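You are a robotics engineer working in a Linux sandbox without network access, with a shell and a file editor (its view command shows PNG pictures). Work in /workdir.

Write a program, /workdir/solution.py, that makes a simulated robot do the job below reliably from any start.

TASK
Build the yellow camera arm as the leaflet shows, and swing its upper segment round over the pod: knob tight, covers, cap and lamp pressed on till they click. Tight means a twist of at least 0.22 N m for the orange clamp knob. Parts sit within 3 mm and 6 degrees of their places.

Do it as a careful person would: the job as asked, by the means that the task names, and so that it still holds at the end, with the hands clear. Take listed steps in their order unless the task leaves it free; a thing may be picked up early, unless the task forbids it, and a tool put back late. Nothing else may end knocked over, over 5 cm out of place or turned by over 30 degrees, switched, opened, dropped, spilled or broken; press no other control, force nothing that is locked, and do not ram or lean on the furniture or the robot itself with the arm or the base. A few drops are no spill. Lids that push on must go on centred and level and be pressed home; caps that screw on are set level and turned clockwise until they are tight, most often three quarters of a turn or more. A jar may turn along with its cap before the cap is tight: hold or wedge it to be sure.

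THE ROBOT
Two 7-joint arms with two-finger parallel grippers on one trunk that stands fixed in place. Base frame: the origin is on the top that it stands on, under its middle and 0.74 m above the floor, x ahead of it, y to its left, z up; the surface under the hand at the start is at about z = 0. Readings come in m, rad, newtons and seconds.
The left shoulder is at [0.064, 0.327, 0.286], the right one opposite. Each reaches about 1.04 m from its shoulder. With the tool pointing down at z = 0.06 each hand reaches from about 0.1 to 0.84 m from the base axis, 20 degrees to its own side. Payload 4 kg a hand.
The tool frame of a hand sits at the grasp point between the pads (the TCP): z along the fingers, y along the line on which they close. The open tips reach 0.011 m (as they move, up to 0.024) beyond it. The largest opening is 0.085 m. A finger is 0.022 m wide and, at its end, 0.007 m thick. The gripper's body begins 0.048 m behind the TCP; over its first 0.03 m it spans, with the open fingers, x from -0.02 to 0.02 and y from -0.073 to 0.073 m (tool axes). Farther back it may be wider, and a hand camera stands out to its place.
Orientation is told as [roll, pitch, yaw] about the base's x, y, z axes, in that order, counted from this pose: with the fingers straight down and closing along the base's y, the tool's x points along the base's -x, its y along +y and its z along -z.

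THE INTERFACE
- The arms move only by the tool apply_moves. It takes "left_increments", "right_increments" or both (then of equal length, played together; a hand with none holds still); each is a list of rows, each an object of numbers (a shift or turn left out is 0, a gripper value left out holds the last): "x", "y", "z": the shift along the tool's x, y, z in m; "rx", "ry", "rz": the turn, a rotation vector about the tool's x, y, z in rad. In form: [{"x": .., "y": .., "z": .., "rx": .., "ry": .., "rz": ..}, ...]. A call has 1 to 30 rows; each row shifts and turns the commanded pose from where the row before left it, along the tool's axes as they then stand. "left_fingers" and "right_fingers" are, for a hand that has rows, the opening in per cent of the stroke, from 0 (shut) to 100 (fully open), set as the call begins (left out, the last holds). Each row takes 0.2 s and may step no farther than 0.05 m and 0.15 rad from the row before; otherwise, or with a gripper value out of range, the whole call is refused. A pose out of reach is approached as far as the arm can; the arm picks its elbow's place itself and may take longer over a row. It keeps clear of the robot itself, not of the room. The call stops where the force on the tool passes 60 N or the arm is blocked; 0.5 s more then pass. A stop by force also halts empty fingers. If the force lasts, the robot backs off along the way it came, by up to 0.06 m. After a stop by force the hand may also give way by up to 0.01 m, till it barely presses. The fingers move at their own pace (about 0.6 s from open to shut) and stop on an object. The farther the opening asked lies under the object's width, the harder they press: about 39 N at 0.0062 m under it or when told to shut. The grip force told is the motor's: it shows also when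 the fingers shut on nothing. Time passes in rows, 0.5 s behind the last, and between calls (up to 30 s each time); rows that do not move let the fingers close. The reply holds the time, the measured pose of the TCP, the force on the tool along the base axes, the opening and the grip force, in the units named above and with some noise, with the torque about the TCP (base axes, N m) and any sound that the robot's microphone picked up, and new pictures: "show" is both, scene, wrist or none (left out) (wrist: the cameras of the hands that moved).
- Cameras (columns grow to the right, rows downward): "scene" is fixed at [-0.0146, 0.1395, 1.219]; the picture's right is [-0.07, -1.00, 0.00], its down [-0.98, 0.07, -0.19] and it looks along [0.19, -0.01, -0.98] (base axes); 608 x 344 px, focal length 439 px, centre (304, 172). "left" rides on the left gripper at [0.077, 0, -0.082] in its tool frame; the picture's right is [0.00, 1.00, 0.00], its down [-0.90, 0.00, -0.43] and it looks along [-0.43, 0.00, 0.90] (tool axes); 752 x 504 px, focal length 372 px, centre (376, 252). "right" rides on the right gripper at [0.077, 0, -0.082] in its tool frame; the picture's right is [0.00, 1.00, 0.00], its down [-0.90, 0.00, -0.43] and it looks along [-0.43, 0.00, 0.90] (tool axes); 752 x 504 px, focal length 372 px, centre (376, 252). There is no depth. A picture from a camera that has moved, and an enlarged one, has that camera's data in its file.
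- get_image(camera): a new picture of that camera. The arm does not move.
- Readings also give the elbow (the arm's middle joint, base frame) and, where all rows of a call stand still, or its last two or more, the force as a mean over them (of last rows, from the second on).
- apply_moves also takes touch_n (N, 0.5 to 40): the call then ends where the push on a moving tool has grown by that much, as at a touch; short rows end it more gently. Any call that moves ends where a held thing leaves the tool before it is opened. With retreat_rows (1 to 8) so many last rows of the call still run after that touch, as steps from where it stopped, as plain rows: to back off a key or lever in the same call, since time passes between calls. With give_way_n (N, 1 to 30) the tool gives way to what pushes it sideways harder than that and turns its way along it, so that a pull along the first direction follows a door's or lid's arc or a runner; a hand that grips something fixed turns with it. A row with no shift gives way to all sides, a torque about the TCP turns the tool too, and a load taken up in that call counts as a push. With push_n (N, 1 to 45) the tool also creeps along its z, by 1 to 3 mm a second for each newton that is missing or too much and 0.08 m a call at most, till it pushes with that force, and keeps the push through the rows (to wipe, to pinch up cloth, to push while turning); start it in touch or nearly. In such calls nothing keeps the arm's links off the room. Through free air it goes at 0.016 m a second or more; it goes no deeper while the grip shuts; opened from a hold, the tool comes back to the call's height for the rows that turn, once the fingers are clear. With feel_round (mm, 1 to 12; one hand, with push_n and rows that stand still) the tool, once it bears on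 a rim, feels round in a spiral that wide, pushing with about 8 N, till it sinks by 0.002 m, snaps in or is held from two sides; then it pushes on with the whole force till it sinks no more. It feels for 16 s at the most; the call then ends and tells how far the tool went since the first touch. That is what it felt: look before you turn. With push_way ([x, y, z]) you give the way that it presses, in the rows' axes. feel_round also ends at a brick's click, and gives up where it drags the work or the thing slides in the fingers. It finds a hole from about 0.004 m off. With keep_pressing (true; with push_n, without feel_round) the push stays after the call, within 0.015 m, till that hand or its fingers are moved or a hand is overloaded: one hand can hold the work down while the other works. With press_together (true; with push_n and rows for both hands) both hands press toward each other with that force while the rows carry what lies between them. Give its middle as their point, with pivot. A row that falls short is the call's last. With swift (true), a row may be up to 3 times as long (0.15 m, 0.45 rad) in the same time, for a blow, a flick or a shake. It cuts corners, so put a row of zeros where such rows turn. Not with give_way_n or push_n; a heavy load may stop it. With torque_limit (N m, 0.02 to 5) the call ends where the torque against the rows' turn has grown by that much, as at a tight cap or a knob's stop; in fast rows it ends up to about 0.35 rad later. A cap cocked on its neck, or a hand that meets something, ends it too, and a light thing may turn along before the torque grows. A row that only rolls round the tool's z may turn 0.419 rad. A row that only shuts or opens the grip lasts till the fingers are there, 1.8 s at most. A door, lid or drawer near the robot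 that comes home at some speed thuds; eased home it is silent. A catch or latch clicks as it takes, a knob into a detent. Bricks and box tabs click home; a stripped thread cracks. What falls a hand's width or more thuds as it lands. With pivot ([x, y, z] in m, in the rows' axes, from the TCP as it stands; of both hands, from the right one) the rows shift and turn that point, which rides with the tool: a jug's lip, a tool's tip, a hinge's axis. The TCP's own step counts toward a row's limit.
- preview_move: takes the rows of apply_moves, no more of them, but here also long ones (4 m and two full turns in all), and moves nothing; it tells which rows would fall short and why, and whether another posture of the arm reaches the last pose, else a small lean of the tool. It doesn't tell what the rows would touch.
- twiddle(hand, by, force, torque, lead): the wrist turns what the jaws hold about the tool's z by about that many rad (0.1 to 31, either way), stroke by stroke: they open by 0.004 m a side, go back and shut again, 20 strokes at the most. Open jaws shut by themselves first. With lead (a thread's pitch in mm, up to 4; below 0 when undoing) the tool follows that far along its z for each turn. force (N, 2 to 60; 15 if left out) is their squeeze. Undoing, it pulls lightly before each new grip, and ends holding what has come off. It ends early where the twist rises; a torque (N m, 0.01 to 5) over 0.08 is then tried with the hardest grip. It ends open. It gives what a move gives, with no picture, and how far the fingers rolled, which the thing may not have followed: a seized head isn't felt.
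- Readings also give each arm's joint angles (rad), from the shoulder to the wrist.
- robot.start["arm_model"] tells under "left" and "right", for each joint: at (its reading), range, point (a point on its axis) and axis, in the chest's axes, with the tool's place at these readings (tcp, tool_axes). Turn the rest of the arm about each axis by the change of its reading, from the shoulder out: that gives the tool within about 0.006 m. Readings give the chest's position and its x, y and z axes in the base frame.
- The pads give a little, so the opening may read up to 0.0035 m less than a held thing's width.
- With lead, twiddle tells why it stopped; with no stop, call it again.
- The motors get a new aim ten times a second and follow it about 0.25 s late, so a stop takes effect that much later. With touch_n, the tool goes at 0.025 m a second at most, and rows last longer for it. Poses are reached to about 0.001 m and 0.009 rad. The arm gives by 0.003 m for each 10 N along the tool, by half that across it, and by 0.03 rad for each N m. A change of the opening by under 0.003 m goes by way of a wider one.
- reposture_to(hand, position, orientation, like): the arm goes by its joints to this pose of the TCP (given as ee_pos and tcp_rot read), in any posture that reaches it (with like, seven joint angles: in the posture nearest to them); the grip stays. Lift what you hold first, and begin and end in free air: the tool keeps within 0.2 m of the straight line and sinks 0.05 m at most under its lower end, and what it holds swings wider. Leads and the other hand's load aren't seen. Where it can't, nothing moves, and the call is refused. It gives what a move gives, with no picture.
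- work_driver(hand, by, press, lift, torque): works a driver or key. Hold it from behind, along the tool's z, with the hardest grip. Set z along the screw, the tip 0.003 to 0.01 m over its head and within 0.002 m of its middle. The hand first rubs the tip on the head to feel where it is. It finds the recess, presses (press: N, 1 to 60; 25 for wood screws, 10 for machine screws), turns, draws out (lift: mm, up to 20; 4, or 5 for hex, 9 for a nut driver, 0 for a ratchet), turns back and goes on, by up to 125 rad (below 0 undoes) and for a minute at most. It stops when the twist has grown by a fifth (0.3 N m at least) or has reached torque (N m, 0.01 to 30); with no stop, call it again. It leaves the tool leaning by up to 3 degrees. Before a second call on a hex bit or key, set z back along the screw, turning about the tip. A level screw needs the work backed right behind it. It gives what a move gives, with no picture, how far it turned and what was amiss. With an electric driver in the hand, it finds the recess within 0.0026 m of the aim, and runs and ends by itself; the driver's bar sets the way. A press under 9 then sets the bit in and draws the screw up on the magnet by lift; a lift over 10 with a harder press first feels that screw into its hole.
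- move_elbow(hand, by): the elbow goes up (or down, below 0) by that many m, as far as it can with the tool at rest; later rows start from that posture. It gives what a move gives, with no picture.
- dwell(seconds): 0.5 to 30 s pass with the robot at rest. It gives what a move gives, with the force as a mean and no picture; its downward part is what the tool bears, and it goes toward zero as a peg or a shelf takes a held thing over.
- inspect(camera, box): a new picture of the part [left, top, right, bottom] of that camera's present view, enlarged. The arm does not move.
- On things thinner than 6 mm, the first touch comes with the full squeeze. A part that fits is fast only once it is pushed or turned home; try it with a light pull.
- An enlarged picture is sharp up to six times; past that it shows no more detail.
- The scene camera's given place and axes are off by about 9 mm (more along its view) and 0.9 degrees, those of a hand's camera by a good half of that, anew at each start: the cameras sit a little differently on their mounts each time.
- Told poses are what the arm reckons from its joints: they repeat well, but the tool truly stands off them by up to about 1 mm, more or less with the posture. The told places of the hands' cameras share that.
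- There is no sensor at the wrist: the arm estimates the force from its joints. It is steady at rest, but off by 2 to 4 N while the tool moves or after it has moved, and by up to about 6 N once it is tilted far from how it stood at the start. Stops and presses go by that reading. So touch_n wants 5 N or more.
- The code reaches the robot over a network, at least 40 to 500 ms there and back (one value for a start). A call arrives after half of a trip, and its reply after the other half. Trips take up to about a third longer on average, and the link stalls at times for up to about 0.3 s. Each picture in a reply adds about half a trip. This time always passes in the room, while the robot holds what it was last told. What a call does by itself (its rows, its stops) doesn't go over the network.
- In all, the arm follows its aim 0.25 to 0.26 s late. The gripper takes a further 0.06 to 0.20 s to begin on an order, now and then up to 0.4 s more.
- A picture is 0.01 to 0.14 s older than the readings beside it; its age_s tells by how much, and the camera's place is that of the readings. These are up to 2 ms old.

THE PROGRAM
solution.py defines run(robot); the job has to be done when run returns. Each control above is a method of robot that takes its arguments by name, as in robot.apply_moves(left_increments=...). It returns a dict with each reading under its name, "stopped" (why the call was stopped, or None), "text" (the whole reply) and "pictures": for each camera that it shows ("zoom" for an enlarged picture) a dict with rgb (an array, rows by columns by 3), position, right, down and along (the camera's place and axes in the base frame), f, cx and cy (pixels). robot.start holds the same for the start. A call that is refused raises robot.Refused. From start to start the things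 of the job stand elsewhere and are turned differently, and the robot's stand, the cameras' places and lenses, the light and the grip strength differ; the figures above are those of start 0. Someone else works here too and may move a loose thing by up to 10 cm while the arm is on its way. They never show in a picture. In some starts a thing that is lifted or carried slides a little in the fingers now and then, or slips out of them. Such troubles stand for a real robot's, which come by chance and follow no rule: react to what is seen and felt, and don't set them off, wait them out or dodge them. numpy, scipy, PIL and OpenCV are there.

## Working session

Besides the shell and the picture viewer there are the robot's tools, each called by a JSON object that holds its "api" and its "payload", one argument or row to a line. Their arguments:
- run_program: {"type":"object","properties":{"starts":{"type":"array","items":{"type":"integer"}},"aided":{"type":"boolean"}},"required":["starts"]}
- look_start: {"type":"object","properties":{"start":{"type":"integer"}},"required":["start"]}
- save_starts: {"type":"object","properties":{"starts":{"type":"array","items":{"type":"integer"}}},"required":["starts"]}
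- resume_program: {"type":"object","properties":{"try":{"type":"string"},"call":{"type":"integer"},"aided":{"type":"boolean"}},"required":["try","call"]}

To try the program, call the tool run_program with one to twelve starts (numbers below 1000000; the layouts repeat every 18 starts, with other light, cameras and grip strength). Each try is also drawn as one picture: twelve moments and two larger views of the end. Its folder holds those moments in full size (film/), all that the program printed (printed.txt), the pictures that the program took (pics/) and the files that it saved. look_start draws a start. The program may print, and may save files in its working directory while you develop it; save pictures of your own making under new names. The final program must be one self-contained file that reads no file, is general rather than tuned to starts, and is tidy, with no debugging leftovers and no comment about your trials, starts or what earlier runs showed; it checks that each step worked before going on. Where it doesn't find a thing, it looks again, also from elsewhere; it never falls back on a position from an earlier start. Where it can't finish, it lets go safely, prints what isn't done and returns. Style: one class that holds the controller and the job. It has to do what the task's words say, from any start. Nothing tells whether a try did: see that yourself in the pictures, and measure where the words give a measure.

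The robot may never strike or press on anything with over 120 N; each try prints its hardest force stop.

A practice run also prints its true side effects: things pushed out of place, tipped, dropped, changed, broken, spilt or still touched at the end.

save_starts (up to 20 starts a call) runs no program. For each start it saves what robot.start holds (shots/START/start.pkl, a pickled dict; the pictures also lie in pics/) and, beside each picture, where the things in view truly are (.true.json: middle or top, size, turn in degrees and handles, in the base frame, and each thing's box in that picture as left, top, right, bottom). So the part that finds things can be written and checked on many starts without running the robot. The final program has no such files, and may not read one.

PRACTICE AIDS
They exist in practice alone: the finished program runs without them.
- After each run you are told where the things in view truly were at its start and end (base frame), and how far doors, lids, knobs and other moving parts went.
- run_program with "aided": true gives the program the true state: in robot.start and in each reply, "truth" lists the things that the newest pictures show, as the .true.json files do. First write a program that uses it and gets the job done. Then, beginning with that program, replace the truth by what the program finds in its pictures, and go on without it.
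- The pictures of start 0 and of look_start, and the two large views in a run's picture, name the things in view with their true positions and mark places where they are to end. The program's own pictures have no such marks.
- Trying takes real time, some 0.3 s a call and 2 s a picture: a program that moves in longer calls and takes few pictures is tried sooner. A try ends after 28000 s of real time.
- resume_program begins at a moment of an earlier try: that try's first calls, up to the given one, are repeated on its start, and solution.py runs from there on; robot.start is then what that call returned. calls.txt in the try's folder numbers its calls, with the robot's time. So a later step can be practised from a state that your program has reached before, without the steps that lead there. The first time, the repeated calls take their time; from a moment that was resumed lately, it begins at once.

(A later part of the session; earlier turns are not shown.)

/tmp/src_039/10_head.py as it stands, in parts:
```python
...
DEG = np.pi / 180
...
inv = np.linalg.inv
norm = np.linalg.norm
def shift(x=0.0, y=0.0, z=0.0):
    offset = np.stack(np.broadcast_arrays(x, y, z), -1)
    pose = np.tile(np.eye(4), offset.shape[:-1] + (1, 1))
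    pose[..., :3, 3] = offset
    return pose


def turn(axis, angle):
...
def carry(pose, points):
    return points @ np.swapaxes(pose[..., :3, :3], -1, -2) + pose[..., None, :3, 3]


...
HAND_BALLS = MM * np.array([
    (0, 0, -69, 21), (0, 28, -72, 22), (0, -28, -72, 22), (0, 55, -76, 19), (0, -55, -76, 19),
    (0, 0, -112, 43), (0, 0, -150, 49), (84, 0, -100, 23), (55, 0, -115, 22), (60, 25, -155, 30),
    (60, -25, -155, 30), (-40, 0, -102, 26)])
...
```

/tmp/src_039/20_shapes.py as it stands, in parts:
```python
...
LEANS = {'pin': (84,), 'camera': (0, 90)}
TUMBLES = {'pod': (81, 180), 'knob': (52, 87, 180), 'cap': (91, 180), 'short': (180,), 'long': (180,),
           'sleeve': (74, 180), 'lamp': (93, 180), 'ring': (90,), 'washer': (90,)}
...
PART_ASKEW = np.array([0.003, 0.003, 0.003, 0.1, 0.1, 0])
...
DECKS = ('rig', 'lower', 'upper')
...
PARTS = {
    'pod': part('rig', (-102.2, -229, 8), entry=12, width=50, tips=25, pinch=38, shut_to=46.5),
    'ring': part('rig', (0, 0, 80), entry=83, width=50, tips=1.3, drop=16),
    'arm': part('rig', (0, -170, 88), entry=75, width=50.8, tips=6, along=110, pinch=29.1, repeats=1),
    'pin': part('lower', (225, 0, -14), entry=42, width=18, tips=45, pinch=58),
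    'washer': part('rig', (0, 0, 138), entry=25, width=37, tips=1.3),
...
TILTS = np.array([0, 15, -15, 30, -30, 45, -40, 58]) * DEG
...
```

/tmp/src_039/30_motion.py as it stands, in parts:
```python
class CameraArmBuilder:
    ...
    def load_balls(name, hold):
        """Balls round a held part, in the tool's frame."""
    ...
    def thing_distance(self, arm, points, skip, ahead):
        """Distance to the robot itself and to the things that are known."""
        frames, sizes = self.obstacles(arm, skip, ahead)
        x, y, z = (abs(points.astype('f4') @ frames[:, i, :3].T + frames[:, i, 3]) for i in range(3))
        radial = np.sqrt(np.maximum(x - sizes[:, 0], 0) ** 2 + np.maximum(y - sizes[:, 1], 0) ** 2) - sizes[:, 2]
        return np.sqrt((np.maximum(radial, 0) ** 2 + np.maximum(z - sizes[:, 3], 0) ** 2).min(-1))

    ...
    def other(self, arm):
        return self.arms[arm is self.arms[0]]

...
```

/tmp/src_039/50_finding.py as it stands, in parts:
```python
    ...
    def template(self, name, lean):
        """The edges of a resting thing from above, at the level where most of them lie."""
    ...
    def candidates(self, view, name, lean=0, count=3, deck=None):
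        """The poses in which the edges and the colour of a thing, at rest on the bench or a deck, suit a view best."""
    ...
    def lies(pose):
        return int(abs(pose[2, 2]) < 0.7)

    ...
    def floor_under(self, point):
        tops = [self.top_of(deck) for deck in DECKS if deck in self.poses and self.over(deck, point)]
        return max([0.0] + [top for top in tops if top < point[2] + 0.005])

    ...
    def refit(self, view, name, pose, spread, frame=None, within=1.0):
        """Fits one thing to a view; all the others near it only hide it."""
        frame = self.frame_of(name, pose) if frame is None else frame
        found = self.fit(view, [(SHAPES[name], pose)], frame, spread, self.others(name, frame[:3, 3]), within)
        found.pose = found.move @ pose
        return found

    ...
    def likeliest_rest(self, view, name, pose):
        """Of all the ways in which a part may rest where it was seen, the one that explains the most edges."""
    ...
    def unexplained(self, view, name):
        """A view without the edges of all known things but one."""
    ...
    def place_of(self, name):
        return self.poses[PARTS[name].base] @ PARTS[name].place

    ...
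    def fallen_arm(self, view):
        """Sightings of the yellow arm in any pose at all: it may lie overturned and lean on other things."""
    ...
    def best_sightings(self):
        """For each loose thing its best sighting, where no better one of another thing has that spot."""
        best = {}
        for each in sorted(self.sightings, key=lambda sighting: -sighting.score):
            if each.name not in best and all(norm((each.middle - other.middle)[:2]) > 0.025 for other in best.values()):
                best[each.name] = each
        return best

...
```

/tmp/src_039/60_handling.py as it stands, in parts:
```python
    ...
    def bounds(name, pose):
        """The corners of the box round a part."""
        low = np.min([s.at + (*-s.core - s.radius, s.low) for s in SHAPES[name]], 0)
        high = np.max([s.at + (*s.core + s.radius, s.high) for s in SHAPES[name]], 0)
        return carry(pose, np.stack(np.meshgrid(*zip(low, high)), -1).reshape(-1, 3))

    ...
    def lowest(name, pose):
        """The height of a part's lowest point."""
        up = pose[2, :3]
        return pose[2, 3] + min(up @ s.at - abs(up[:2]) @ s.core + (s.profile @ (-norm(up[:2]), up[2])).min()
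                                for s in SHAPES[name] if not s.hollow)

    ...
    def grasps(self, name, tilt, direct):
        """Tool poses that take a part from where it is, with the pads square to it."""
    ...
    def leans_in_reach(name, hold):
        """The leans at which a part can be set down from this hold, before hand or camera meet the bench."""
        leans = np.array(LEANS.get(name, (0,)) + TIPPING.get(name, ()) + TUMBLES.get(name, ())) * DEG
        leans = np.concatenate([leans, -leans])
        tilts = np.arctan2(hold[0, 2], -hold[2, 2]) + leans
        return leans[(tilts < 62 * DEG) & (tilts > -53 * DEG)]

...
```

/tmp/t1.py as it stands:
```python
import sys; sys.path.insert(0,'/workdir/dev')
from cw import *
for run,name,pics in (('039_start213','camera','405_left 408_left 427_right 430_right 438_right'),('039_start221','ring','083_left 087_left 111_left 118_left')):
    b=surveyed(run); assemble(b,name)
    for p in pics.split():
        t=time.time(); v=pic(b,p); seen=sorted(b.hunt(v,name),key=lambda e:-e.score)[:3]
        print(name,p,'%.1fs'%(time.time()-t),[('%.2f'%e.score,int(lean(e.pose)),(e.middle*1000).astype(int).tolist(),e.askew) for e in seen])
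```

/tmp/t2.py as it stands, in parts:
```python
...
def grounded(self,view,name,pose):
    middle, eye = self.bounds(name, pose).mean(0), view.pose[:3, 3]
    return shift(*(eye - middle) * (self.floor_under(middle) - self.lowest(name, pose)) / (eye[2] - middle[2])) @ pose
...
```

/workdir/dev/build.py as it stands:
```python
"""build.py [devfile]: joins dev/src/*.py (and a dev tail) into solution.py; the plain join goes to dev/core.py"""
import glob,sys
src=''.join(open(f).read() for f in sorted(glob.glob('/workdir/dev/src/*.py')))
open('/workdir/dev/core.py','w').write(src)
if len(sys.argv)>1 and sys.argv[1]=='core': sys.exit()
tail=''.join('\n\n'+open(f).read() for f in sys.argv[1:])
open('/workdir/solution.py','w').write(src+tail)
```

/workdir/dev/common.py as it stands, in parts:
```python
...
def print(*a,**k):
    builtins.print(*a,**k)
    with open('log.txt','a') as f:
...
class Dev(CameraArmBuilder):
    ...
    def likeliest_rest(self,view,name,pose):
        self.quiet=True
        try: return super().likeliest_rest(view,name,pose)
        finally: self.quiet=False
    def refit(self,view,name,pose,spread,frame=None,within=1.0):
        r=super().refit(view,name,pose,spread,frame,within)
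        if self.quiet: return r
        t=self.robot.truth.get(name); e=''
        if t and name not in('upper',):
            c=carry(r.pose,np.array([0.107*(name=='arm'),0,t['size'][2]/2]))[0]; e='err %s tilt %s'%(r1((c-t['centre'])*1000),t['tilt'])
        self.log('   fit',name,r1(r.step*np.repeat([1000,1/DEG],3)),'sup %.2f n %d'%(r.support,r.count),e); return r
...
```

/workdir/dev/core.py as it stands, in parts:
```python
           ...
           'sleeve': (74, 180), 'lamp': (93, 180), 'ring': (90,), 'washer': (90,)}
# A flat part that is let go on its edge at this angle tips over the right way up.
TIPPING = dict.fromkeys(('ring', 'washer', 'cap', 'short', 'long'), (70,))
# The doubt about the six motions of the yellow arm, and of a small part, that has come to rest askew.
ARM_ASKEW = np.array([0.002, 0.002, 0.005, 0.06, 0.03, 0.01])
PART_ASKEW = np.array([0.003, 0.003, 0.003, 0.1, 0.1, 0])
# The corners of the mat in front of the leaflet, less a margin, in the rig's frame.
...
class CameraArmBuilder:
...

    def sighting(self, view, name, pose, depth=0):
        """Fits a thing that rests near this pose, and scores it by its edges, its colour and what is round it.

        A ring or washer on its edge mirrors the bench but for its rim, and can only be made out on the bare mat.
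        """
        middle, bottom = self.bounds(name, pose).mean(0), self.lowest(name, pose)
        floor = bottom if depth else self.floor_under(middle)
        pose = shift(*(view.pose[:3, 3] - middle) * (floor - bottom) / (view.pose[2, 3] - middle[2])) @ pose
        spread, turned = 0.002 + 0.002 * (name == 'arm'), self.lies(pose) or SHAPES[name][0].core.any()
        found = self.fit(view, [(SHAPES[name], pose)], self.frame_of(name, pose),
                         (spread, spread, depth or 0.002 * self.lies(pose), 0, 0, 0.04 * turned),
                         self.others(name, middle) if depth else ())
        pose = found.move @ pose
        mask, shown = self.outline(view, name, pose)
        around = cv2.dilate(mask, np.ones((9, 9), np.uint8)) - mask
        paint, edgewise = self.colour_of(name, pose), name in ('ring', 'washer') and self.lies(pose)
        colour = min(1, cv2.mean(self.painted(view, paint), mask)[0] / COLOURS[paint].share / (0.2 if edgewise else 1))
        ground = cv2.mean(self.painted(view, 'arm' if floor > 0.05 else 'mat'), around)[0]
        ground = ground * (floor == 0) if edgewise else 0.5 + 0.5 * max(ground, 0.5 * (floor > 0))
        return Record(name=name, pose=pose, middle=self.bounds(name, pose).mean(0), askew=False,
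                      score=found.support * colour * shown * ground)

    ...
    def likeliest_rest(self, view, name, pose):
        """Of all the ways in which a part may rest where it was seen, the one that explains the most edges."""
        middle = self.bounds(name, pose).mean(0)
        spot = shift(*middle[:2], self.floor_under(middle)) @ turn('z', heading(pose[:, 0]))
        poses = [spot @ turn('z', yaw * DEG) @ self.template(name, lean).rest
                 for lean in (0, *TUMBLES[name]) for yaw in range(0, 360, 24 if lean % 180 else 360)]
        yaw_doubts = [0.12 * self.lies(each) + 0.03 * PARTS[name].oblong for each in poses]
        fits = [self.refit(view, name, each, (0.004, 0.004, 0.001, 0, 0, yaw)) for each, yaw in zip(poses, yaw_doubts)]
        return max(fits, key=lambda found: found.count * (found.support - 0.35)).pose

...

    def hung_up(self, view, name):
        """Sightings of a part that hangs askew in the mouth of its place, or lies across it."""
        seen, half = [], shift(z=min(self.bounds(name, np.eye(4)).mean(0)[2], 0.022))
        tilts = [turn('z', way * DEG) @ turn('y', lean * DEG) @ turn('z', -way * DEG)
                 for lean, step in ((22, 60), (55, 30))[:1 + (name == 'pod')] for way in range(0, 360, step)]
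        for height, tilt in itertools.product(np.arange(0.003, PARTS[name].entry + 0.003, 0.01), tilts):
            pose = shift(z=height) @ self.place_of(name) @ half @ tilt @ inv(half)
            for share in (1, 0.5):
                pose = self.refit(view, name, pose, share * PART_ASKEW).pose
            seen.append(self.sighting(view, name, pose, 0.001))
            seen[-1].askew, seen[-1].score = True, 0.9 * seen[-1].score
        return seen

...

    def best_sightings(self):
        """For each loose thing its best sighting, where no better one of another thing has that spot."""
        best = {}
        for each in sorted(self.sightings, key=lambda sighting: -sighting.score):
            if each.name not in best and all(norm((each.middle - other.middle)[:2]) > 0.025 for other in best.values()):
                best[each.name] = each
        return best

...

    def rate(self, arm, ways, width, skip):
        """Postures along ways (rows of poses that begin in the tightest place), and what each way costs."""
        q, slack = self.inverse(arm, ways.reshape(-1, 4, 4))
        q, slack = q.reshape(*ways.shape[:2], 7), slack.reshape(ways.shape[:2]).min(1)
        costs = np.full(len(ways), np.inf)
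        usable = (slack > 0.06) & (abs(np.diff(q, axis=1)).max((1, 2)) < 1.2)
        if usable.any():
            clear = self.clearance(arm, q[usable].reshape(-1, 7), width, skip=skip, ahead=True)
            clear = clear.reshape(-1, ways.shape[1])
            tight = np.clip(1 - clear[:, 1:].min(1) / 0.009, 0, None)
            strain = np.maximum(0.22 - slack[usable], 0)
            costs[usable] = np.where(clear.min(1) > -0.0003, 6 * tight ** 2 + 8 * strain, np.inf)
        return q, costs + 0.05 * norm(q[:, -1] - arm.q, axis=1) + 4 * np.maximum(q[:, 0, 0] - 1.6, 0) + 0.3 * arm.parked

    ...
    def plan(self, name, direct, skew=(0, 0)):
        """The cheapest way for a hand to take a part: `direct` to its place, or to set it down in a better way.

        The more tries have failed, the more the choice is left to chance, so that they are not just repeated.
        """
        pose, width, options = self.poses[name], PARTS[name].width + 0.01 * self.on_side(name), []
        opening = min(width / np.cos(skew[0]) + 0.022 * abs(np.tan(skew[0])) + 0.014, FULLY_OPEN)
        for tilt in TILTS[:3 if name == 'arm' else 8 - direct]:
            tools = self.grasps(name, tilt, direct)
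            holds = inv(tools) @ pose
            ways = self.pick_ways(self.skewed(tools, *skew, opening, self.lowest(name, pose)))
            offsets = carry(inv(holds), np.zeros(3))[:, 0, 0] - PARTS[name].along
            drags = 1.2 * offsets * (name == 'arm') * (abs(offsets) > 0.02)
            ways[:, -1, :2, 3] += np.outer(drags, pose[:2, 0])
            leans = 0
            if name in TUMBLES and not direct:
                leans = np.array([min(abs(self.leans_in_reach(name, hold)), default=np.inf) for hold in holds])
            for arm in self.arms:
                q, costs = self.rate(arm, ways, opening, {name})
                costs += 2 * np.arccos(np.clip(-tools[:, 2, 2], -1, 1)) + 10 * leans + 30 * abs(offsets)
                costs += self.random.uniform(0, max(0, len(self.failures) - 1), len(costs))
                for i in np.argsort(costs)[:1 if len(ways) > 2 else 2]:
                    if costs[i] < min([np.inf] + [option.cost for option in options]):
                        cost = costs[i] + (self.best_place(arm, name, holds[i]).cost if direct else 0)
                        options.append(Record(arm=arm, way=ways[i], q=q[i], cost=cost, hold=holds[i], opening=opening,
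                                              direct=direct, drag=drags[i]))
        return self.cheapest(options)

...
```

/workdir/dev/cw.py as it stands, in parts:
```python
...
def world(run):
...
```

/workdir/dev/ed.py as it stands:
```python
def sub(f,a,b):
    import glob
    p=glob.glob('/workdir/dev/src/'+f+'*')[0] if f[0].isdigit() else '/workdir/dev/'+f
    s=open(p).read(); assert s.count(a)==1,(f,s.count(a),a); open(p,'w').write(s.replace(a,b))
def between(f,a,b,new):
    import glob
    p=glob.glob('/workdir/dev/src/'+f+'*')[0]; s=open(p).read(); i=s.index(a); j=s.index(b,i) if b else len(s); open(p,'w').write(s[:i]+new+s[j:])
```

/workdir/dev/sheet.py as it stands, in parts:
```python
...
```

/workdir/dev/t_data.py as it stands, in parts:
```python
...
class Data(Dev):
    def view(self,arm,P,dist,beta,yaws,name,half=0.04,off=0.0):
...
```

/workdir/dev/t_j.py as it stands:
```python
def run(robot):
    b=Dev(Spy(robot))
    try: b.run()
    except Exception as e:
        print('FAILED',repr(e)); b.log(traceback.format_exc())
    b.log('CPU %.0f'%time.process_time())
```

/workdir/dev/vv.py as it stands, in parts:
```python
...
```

View /workdir/dev/t.png

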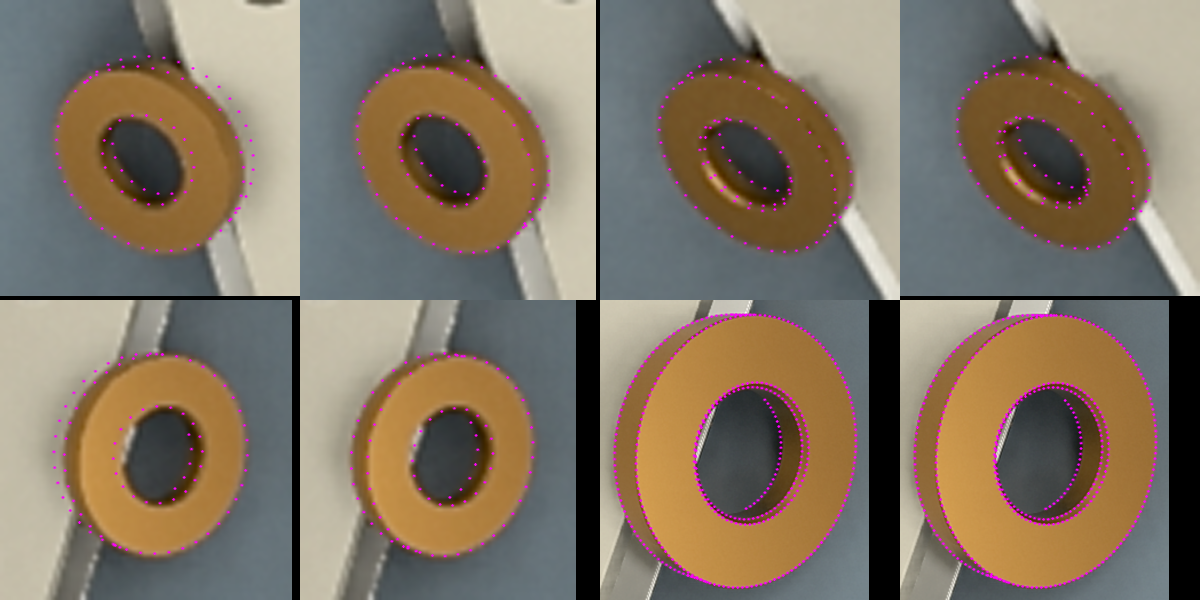

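```bash
cd /workdir/dev; cat > /tmp/e1.py <<'E'
import sys; sys.path.insert(0,'/workdir/dev')
from ed import *
sub('50','''    def sighting(self, view, name, pose, depth=0):''','''    def grounded(self, view, name, pose):
        """A pose shifted along the line of sight till the thing touches the floor under it."""
        middle, eye = self.bounds(name, pose).mean(0), view.pose[:3, 3]
        rise = self.floor_under(middle) - self.lowest(name, pose)
        return shift(*(eye - middle) * rise / (eye[2] - middle[2])) @ pose

    def sighting(self, view, name, pose, depth=0):''')
sub('50','''        middle, bottom = self.bounds(name, pose).mean(0), self.lowest(name, pose)
        floor = bottom if depth else self.floor_under(middle)
        pose = shift(*(view.pose[:3, 3] - middle) * (floor - bottom) / (view.pose[2, 3] - middle[2])) @ pose
''','''        middle = self.bounds(name, pose).mean(0)
        pose = pose if depth else self.grounded(view, name, pose)
        floor = round(self.lowest(name, pose), 2)
''')
sub('50',"ground = ground * (floor == 0) if edgewise","ground = ground * (floor <= 0) if edgewise")
between('50','    def hung_up(','    def best_sightings(','''    def askew_sighting(self, view, name, pose):
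        """A sighting in none of the usual rests, which counts for a little less."""
        seen = self.sighting(view, name, pose, 0.001)
        seen.askew, seen.score = True, 0.9 * seen.score
        return seen

    def hung_up(self, view, name):
        """Sightings of a part that hangs askew in the mouth of its place, or lies across it."""
        seen, half = [], shift(z=min(self.bounds(name, np.eye(4)).mean(0)[2], 0.022))
        tilts = [turn('z', way * DEG) @ turn('y', lean * DEG) @ turn('z', -way * DEG)
                 for lean, step in ((22, 60), (55, 30))[:1 + (name == 'pod')] for way in range(0, 360, step)]
        for height, tilt in itertools.product(np.arange(0.003, PARTS[name].entry + 0.003, 0.01), tilts):
            pose = shift(z=height) @ self.place_of(name) @ half @ tilt @ inv(half)
            for share in (1, 0.5):
                pose = self.refit(view, name, pose, share * PART_ASKEW).pose
            seen.append(self.askew_sighting(view, name, pose))
        return seen

    def propped_up(self, view, name, middle):
        """Sightings of a part near a point that leans on something, at any angle."""
        centred, step = shift(*-self.bounds(name, np.eye(4)).mean(0)), 22.5 * DEG
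        poses = [shift(*middle) @ turn('z', way) @ turn('y', lean) @ turn('z', spin) @ centred
                 for lean in step * np.arange(1, 5 if name in DISCS else 8)
                 for way in np.arange(0, 2 * np.pi, step / np.sin(lean))
                 for spin in ((0, np.pi / 2) if PARTS[name].oblong else (0,))]
        fits = [self.refit(view, name, self.grounded(view, name, pose), (0.007, 0.007, 0, 0, 0, 0)) for pose in poses]
        for kept, share in ((16, 1), (8, 1), (3, 0.5)):
            fits = sorted(fits, key=lambda found: -found.support)[:kept]
            fits = [self.refit(view, name, found.pose, share * PART_ASKEW) for found in fits]
        return [self.askew_sighting(view, name, found.pose) for found in fits]

    def hunt(self, view, name):
        """Sightings of a part that may have fallen: anyhow and anywhere within reach, or into its place."""
        masked, spec, likeliest = self.unexplained(view, name), PARTS[name], []
        seen = [self.sighting(masked, name, pose) for deck in (None, *self.poses.keys() & DECKS[1:])
                for lean in LEANS.get(name, (0,)) + TUMBLES.get(name, ())
                for pose in self.candidates(masked, name, lean, 2 if deck else 5, deck)]
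        seen = [each for each in seen if self.thing_distance(self.arms[0], each.middle, self.loose, True) > 0
                and carry(inv(self.poses['rig']), each.middle)[0, 0] < 0.2]
        for each in sorted(seen, key=lambda sighting: -sighting.score):
            if len(likeliest) < 3 and all(norm(each.middle - other.middle) > 0.025 for other in likeliest):
                likeliest.append(each)
        if name in TUMBLES:
            seen += [self.sighting(masked, name, self.likeliest_rest(masked, name, each.pose)) for each in likeliest]
        seen += [self.sighting(view, name, shift(z=height) @ self.place_of(name), 0.002)
                 for height in np.arange(spec.proud, spec.entry, 0.008)]
        unclear = all(each.score < 0.6 for each in seen)
        if unclear:
            seen += self.fallen_arm(view) if name == 'arm' else self.hung_up(view, name)
        if name != 'arm' and (unclear or len(self.failures) > 1):
            seen += [each for rough in likeliest for each in self.propped_up(view, name, rough.middle)]
        for each in seen:
            each.score *= 0.75 ** sum(each.score < 0.6 and norm(each.middle - spot) < 0.025 for spot in self.failures)
        return seen

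''')
sub('50',"name in ('ring', 'washer') and self.lies(pose)","name in DISCS and self.lies(pose)")
sub('20',"# A flat part that is let go","DISCS = ('ring', 'washer')\n# A flat part that is let go")
sub('20',"dict.fromkeys(('ring', 'washer', 'cap', 'short', 'long'), (70,))","dict.fromkeys((*DISCS, 'cap', 'short', 'long'), (70,))")
sub('20',"PART_ASKEW = np.array([0.003, 0.003, 0.003, 0.1, 0.1, 0])","PART_ASKEW = np.array([0.003, 0.003, 0.004, 0.1, 0.1, 0.1])")
sub('60','''            leans = 0
            if name in TUMBLES and not direct:
                leans = np.array([min(abs(self.leans_in_reach(name, hold)), default=np.inf) for hold in holds])
''','''            drawbacks = 2 * np.arccos(np.clip(-tools[:, 2, 2], -1, 1)) + 30 * abs(offsets)
            if name != 'arm':
                drawbacks += [self.hold_cost(name, hold, direct) for hold in holds]
''')
sub('60','''                costs += 2 * np.arccos(np.clip(-tools[:, 2, 2], -1, 1)) + 10 * leans + 30 * abs(offsets)
                costs += self.random''','''                costs += drawbacks + self.random''')
sub('60','''    def rate(self, arm, ways''','''    def hold_cost(self, name, hold, direct):
        """A hold is barred where the part meets the palm, and poor where it can't be set down nearly upright."""
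        balls = self.load_balls(name, hold)[:, None]
        if np.any(norm(balls[..., :3] - HAND_BALLS[:, :3], axis=-1) < balls[..., 3] + HAND_BALLS[:, 3]):
            return np.inf
        lean = 0 if direct else min(abs(self.leans_in_reach(name, hold)), default=np.inf)
        return lean * (10 if name in TUMBLES else 1)

    def rate(self, arm, ways''')
E
python3 /tmp/e1.py; python3 build.py core; python3 /tmp/t1.py; cat > /tmp/t4.py <<'E'
import sys; sys.path.insert(0,'/workdir/dev')
from cw import *
b=world('039_start213')
for name in PARTS:
    if name=='arm': continue
    row=[]
    for ln in (0,)+LEANS.get(name,())+TUMBLES.get(name,())+((157,) if name=='camera' else ()):
        b.poses[name]=shift(0.3,0,0)@b.template(name,ln).rest
        row.append('%d:'%ln+''.join('x' if np.isinf([b.hold_cost(name,h,True) for h in inv(b.grasps(name,t,True))@b.poses[name]]).all() else 'o' if np.isinf([b.hold_cost(name,h,True) for h in inv(b.grasps(name,t,True))@b.poses[name]]).any() else '.' for t in TILTS))
    print(name,*row)
E
python3 /tmp/t4.py
```

```text
camera 405_left 10.9s [('0.80', 156, [258, 131, 34], True), ('0.80', 157, [258, 131, 36], True), ('0.80', 157, [258, 132, 38], True)]
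camera 408_left 11.7s [('0.79', 157, [259, 131, 37], True), ('0.79', 157, [259, 131, 36], True), ('0.79', 157, [259, 132, 39], True)]
camera 427_right 11.4s [('0.81', 157, [258, 131, 39], True), ('0.81', 157, [258, 131, 39], True), ('0.81', 156, [258, 131, 36], True)]
camera 430_right 10.2s [('0.83', 157, [258, 131, 39], True), ('0.83', 157, [258, 130, 38], True), ('0.83', 157, [258, 131, 39], True)]
camera 438_right 10.6s [('0.82', 156, [258, 130, 36], True), ('0.82', 157, [258, 131, 39], True), ('0.82', 157, [258, 131, 38], True)]
ring 083_left 7.2s [('0.55', 39, [161, 524, 18], True), ('0.54', 39, [161, 524, 18], True), ('0.54', 39, [161, 524, 18], True)]
ring 087_left 5.8s [('0.54', 38, [161, 524, 18], True), ('0.53', 38, [160, 523, 14], True), ('0.53', 38, [161, 525, 19], True)]
ring 111_left 4.7s [('0.56', 37, [161, 524, 18], True), ('0.56', 38, [161, 524, 18], True), ('0.55', 38, [161, 524, 18], True)]
ring 118_left 5.9s [('0.55', 38, [161, 524, 18], True), ('0.54', 38, [161, 524, 18], True), ('0.54', 38, [161, 524, 18], True)]
pod 0:........ 81:........ 180:........
ring 0:........ 90:........
pin 0:........ 84:........
washer 0:........ 90:........
knob 0:........ 52:........ 87:........ 180:........
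cap 0:........ 91:........ 180:........
short 0:........ 180:........
long 0:........ 180:........
sleeve 0:........ 74:........ 180:........
camera 0:........ 0:........ 90:........ 157:ooooo.o.
lamp 0:........ 93:........ 180:........
```

```bash
cd /workdir/dev; python3 - <<'E'
s=open('common.py').read()
s=s.replace('''    def refit(self,view,name,pose,spread''','''    def hunt(self,view,name):
        q,self.quiet=self.quiet,True
        try: return super().hunt(view,name)
        finally: self.quiet=q
    def refit(self,view,name,pose,spread''')
s=s.replace('''        self.quiet=True
        try: return super().likeliest_rest(view,name,pose)
        finally: self.quiet=False''','''        q,self.quiet=self.quiet,True
        try: return super().likeliest_rest(view,name,pose)
        finally: self.quiet=q''')
open('common.py','w').write(s)
E
python3 build.py common.py t_j.py
```

```text
(no output)
```

{"api": "run_program", "payload": {
  "starts": [213,218,221],
  "aided": true
}}

```text
start 213: the program ran to its end; ended at 865 s after 412 calls; force stops 0; side effects: none; picture: runs/041_start213/film.png
truly, at the start (base frame, m): bronze thrust ring middle [0.252, 0.353, 0.004], turned 7.0 degrees; yellow jointed arm middle [0.174, -0.123, 0.025], turned 101.0 degrees; red locating pin middle [0.191, 0.606, 0.007], turned 41.0 degrees; test pod middle [0.487, -0.344, 0.022], turned -16.0 degrees; thick washer middle [0.158, 0.264, 0.004], turned 90.0 degrees; nylon sleeve middle [0.375, -0.087, 0.015], turned 19.0 degrees; round camera middle [0.317, 0.33, 0.027], turned 1.0 degrees; orange clamp knob middle [0.253, 0.136, 0.014], turned 11.0 degrees; long cable cover middle [0.442, 0.546, 0.007], turned -83.0 degrees; short cable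 cover middle [0.337, -0.162, 0.007], turned 28.0 degrees; grey elbow cap middle [0.119, 0.132, 0.008], turned 122.0 degrees; green signal lamp middle [0.426, -0.237, 0.013], turned 18.0 degrees; camera arm upper segment middle [0.162, -0.061, 0.049], turned to 0.0 degrees (shut 0.0, open 120.0); leaflet middle [0.617, 0.045, 0.133], turned -90.0 degrees; parts holder middle [0.352, 0.468, 0.013], turned -89.0 degrees
truly, at the end (base frame, m): bronze thrust ring middle [0.45, 0.27, 0.084], turned -20.0 degrees; yellow jointed arm middle [0.45, 0.208, 0.113], turned -90.0 degrees; red locating pin middle [0.45, 0.325, 0.106], turned 5.0 degrees; test pod middle [0.347, 0.041, 0.03], turned 15.0 degrees; thick washer middle [0.451, 0.27, 0.142], turned 60.0 degrees; nylon sleeve middle [0.347, 0.043, 0.141], turned 20.0 degrees; round camera middle [0.347, 0.043, 0.154], turned -69.0 degrees; orange clamp knob middle [0.45, 0.27, 0.159], turned -5.0 degrees; long cable cover middle [0.45, 0.184, 0.118], turned -89.0 degrees; short cable cover middle [0.397, 0.071, 0.149], turned 30.0 degrees; grey elbow cap middle [0.45, 0.1, 0.155], turned 91.0 degrees; green signal lamp middle [0.347, 0.043, 0.205], turned 78.0 degrees
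truly, parts that move: camera arm upper segment turns from 0 (shut) to 120 (open) degrees: 0 at the start, 0 to 120.2 on the way, 119.5 at the end
Trouble: the arm slipped out of the fingers.
Trouble: the camera is not where it was seen.
The camera arm is built.

start 218: the program ran to its end; ended at 762 s after 328 calls; force stops 0; side effects: none; picture: runs/041_start218/film.png
truly, at the start (base frame, m): bronze thrust ring middle [0.226, 0.287, 0.004], turned 101.0 degrees; yellow jointed arm middle [0.263, -0.241, 0.025], turned 14.0 degrees; red locating pin middle [0.393, 0.235, 0.008], turned -102.0 degrees; test pod middle [0.409, -0.388, 0.022], turned 166.0 degrees; thick washer middle [0.21, 0.392, 0.004], turned 108.0 degrees; nylon sleeve middle [0.198, -0.358, 0.015], turned -97.0 degrees; round camera middle [0.527, 0.369, 0.044], turned 72.0 degrees; orange clamp knob middle [0.408, 0.482, 0.014], turned -127.0 degrees; long cable cover middle [0.177, 0.119, 0.007], turned 11.0 degrees; short cable cover middle [0.506, -0.401, 0.007], turned 42.0 degrees; grey elbow cap middle [0.165, -0.102, 0.008], turned 95.0 degrees; green signal lamp middle [0.282, -0.367, 0.013], turned 113.0 degrees; camera arm upper segment middle [0.324, -0.225, 0.049], turned to 0.0 degrees (shut 0.0, open 120.0); leaflet middle [0.574, -0.095, 0.133], turned -90.0 degrees; parts holder middle [0.432, 0.303, 0.013], turned -88.0 degrees; pen pot middle [0.625, 0.25, 0.049], turned -90.0 degrees
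truly, at the end (base frame, m): yellow jointed arm middle [0.4, 0.058, 0.113], turned -90.0 degrees; red locating pin middle [0.4, 0.175, 0.106], turned 80.0 degrees; test pod middle [0.298, -0.109, 0.03], turned -148.0 degrees; thick washer middle [0.4, 0.12, 0.142], turned 93.0 degrees; nylon sleeve middle [0.299, -0.111, 0.141], turned -95.0 degrees; round camera middle [0.3, -0.11, 0.154], turned -3.0 degrees; orange clamp knob middle [0.4, 0.12, 0.159], turned 157.0 degrees; long cable cover middle [0.401, 0.034, 0.118], turned -89.0 degrees; short cable cover middle [0.35, -0.081, 0.149], turned 31.0 degrees; grey elbow cap middle [0.401, -0.05, 0.155], turned 132.0 degrees; green signal lamp middle [0.3, -0.11, 0.205], turned 128.0 degrees
truly, parts that move: camera arm upper segment turns from 0 (shut) to 120 (open) degrees: 0 at the start, 0 to 120.8 on the way, 120.6 at the end
The camera arm is built.

start 221: the program ran to its end; ended at 1801 s after 633 calls; force stops 0; side effects: none; picture: runs/041_start221/film.png
truly, at the start (base frame, m): bronze thrust ring middle [0.209, 0.704, 0.004], turned -139.0 degrees; yellow jointed arm middle [-0.17, -0.003, 0.025], turned -80.0 degrees; red locating pin middle [0.294, 0.611, 0.007], turned -8.0 degrees; test pod middle [0.23, -0.173, 0.022], turned 153.0 degrees; thick washer middle [-0.075, 0.577, 0.004], turned 51.0 degrees; nylon sleeve middle [0.327, -0.155, 0.015], turned -162.0 degrees; round camera middle [0.341, 0.444, 0.044], turned 152.0 degrees; orange clamp knob middle [0.023, 0.184, 0.014], turned -121.0 degrees; long cable cover middle [-0.008, 0.456, 0.007], turned 139.0 degrees; short cable cover middle [0.139, 0.001, 0.007], turned 130.0 degrees; grey elbow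 cap middle [0.103, -0.127, 0.008], turned 13.0 degrees; green signal lamp middle [-0.058, 0.166, 0.013], turned -165.0 degrees; pen pot middle [0.425, 0.45, 0.049], turned -90.0 degrees; leaflet middle [0.374, 0.105, 0.133], turned -90.0 degrees; insulating tape middle [0.4, 0.58, 0.01], turned -90.0 degrees; parts holder middle [0.205, 0.53, 0.013], turned -90.0 degrees
truly, at the end (base frame, m): bronze thrust ring middle [0.2, 0.32, 0.084], turned 136.0 degrees; yellow jointed arm middle [0.199, 0.257, 0.113], turned -90.0 degrees; red locating pin middle [0.246, 0.526, 0.009], turned -19.0 degrees; test pod middle [0.098, 0.092, 0.03], turned 168.0 degrees; thick washer middle [-0.075, 0.577, 0.004], turned 51.0 degrees; nylon sleeve middle [0.327, -0.155, 0.015], turned -162.0 degrees; round camera middle [0.341, 0.444, 0.044], turned 152.0 degrees; orange clamp knob middle [0.023, 0.184, 0.014], turned -121.0 degrees; long cable cover middle [-0.008, 0.456, 0.007], turned 139.0 degrees; short cable cover middle [0.139, 0.001, 0.007], turned 130.0 degrees; grey elbow cap middle [0.103, -0.127, 0.008], turned 13.0 degrees; green signal lamp middle [-0.058, 0.166, 0.013], turned -165.0 degrees
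truly, parts that move: camera arm upper segment turns from 0 (shut) to 120 (open) degrees: 0 at the start, 0 to 0.6 on the way, 0.6 at the end
Trouble: the pin slipped out of the fingers.
Trouble: the pin is out of reach.
Trouble: the pin is out of reach.
Trouble: the pin was missed.
Trouble: the pin is out of reach.
Trouble: the pin is not where it was seen.
Trouble: the pin is out of reach.
Trouble: the pin is out of reach.
Trouble: the pin is not where it was seen.
Trouble: the pin is not where it was seen.
Trouble: the pin is out of reach.
Trouble: the pin is not where it was seen.
Trouble: the pin is not in sight.
Trouble: the pin is out of reach.
Not done: pin, swing, washer, knob, cap, short, long, sleeve, camera, lamp.
```

```bash
cd /workdir/dev; tail -1 ../runs/041_start221/log.txt; tail -1 ../runs/041_start213/log.txt; tail -1 ../runs/041_start218/log.txt; ls -la --time-style=full-iso ../runs/041_start2*/log.txt ../runs/041_start2*/solution.py | cut -c30-; grep -n "=====\|PRINT\|PLAN\|VIEW\|SEEN\|fit " ../runs/041_start221/log.txt | sed -n '/===== pin/,$p' | cut -c1-150 | head -60
```

```text
1800.8 CPU 499
 865.5 CPU 66
 762.1 CPU 26
46 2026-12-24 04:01:21.187872095 +0000 ../runs/041_start213/log.txt
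62 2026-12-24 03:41:02.358930833 +0000 ../runs/041_start213/solution.py
87 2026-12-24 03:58:05.368303777 +0000 ../runs/041_start218/log.txt
62 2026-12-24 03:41:03.075317750 +0000 ../runs/041_start218/solution.py
19 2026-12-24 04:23:03.535262919 +0000 ../runs/041_start221/log.txt
62 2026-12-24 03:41:02.194592753 +0000 ../runs/041_start221/solution.py
152: 268.0 ===== pin #130
158: 287.6 VIEW 21 left zoom 3.9
159: 287.6    fit pin [1.0, -0.8, -0.3, 0.0, 0.4, -0.3] sup 0.76 n 174 err [-0.9, 0.3, -0.6] tilt 84
160: 287.6 PLAN pin True [0.0, 0.0] lean 84 ('right', 5.5, 45.0)
167: 311.4 VIEW 22 right zoom 3.1
168: 311.4    fit pin [-0.4, 0.2, 0.7, 0.0, -0.0, 0.0] sup 0.70 n 192 err [-0.5, 0.7, 1.0] tilt 84
176: 319.7 PRINT Trouble: the pin slipped out of the fingers.
177: 319.7 ===== pin #151
185: 344.9 VIEW 23 left zoom 1.0
186: 344.9 SEEN shor97 long94 came93 wash89 hold88 lamp83 slee80 knob80 cap73 pin33@84
188: 351.7 VIEW 24 left zoom 1.0
189: 351.7 SEEN shor97 long94 came93 wash90 hold88 lamp83 slee80 knob80 cap73 pin51@90
191: 359.0 VIEW 25 left zoom 1.0
192: 359.0 SEEN shor97 long94 came93 wash90 hold88 lamp83 slee80 knob80 cap73 pin51@90
193: 359.0 PLAN pin True [0.0, 0.0] lean 90 None
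195: 359.0 PRINT Trouble: the pin is out of reach.
196: 359.0 ===== pin #166
198: 368.2 VIEW 26 left zoom 1.0
199: 368.2 SEEN shor97 long95 came93 wash90 hold88 lamp83 slee80 knob80 cap73 pin43
201: 376.2 VIEW 27 left zoom 1.0
202: 376.2 SEEN shor97 long95 came93 wash90 hold88 lamp83 slee80 knob80 cap73 pin43
204: 384.8 VIEW 28 left zoom 1.0
205: 384.8 SEEN shor97 long95 came93 wash90 hold88 lamp83 slee80 knob80 cap73 pin43
213: 409.4 VIEW 29 right zoom 1.0
214: 409.4 SEEN shor97 long95 came93 wash90 hold88 lamp83 knob82 slee80 cap73 pin44@142
216: 421.8 VIEW 30 right zoom 1.0
217: 421.8 SEEN shor97 long95 came93 wash90 hold88 cap85 lamp83 knob82 slee80 pin44@142
219: 430.1 VIEW 31 right zoom 1.0
220: 430.1 SEEN shor97 long95 came93 wash90 hold88 lamp87 cap85 knob82 slee80 pin44@142
224: 440.6 VIEW 32 right zoom 1.0
225: 440.6 SEEN shor97 long95 came93 lamp91 wash90 hold88 cap85 knob82 slee80 pin46@114
226: 440.6 PLAN pin True [0.0, 0.0] lean 114 None
228: 440.6 PRINT Trouble: the pin is out of reach.
229: 440.6 ===== pin #195
231: 450.8 VIEW 33 right zoom 1.0
232: 450.8 SEEN shor97 long95 came93 lamp91 wash90 hold88 cap85 knob82 slee80 pin43@136
234: 460.3 VIEW 34 right zoom 1.0
235: 460.3 SEEN shor97 long95 came93 lamp91 wash90 hold88 cap85 knob82 slee80 pin43@136
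241: 483.0 VIEW 35 left zoom 1.0
242: 483.0 SEEN shor97 long95 came93 lamp91 wash90 hold88 cap85 knob82 slee80 pin43@136
248: 520.5 VIEW 36 right zoom 1.0
249: 520.5 SEEN shor97 long95 came93 lamp91 wash90 hold88 cap85 knob82 slee80 pin43@136
251: 527.9 VIEW 37 right zoom 1.0
252: 527.9 SEEN shor97 long95 came93 lamp91 wash90 hold88 cap85 knob82 slee80 pin43@136
260: 549.8 VIEW 38 left zoom 1.0
261: 549.8 SEEN shor97 long95 came93 lamp91 wash90 hold88 cap85 knob82 slee80 pin43@136
268: 572.0 VIEW 39 right zoom 1.0
269: 572.0 SEEN shor97 long95 came93 lamp91 wash90 hold88 cap85 knob82 slee80 pin43@136
270: 572.0 PLAN pin True [0.0, 0.0] lean 136 None
271: 572.0 PLAN pin False [0.0, 0.0] lean 136 ('right', 2.3, 0.6)
274: 584.7 VIEW 40 right zoom 2.8
275: 584.7    fit pin [-5.0, -3.1, -3.8, 3.7, -0.1, -5.8] sup 0.51 n 228 err [-46.9, -312.5, 161.0] tilt 89
282: 591.4 PRINT Trouble: the pin was missed.
283: 591.4 ===== pin #244
286: 594.7 VIEW 41 right zoom 1.0
287: 594.7 SEEN shor97 long95 came93 lamp92 wash90 hold88 cap85 knob82 slee80 pin36@134
290: 607.1 VIEW 42 right zoom 1.0
291: 607.1 SEEN shor97 long95 came93 lamp92 wash90 hold88 cap85 knob82 slee80 pin36@86
299: 640.9 VIEW 43 left zoom 1.0
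300: 640.9 SEEN shor97 long95 came93 lamp92 wash90 hold88 cap85 knob82 slee80 pin36@86
```

```bash
cd /workdir/dev; python3 vv.py 041_start221 23 24 25:pin 40:pin
```

```text
(no output)
```

View /workdir/dev/t.png

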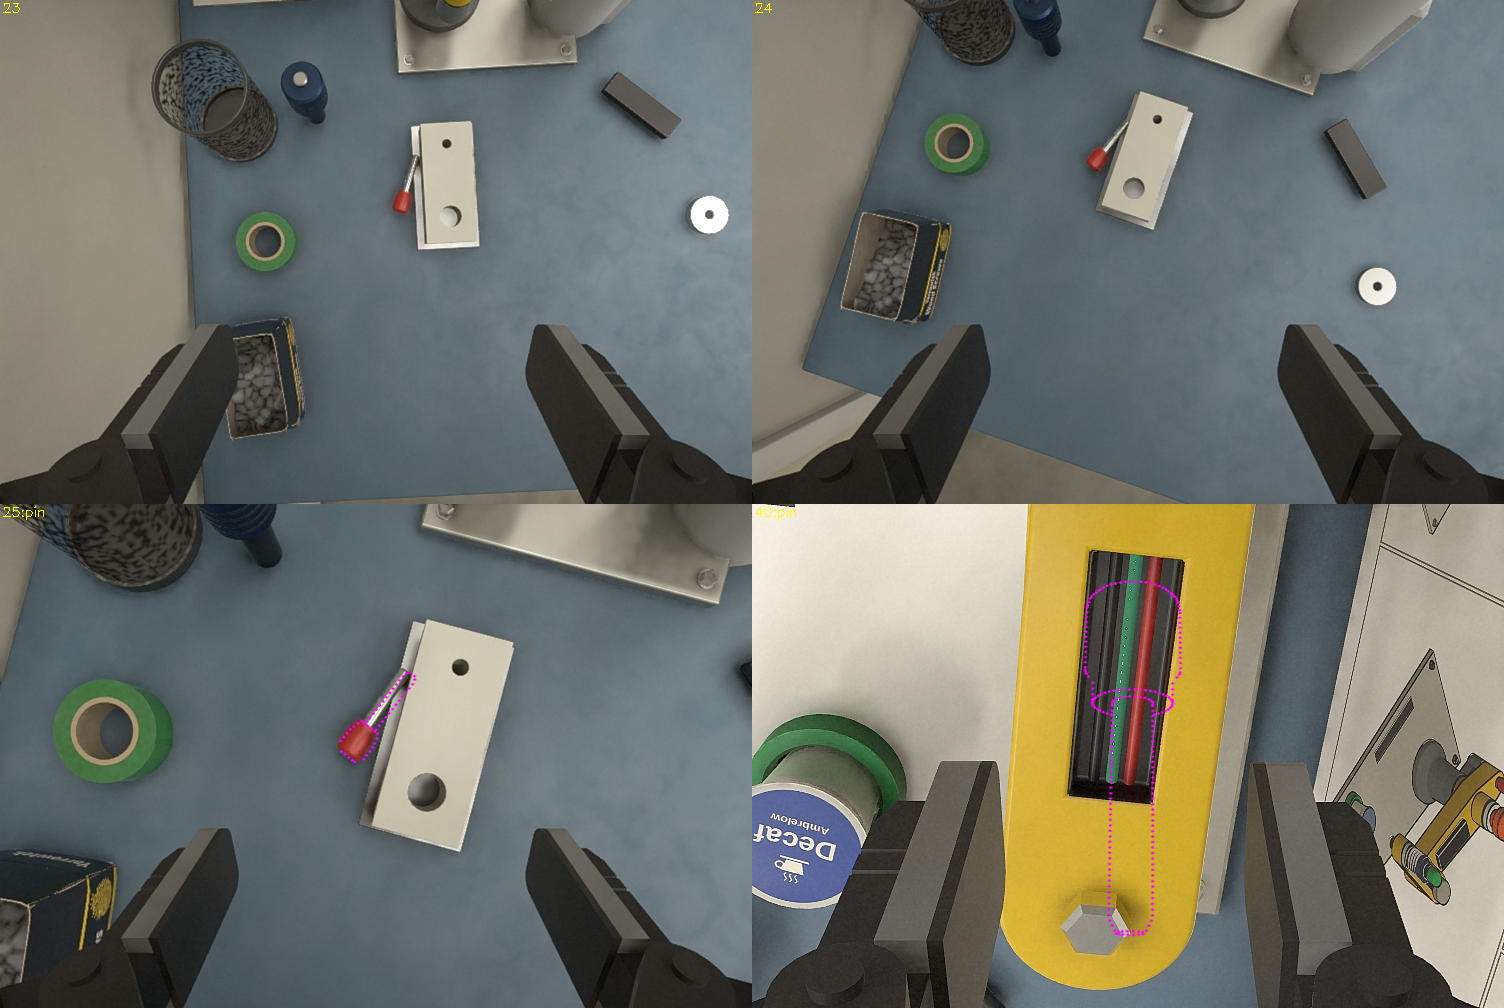

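```bash
cd /workdir/dev; ls ../runs/039_start218/pics/*.png | xargs -n1 basename | tr '\n' ' ' | sed 's/.png//g' | cut -c1-420; echo; python3 sheet.py 039_start218 150 334 5
```

```text
000_left 000_right 000_scene 005_left 009_left 013_left 017_left 027_right 032_zoom 043_zoom 050_zoom 057_zoom 067_zoom 074_zoom 087_zoom 097_zoom 104_zoom 110_zoom 120_zoom 130_zoom 137_zoom 145_zoom 155_zoom 159_zoom 168_zoom 175_zoom 179_zoom 189_zoom 198_zoom 206_zoom 215_zoom 264_zoom 269_zoom 278_zoom 296_zoom 300_zoom 303_zoom 312_right 315_zoom 319_zoom 327_zoom 334_zoom 338_zoom 347_zoom 357_zoom 362_zoom 37
```

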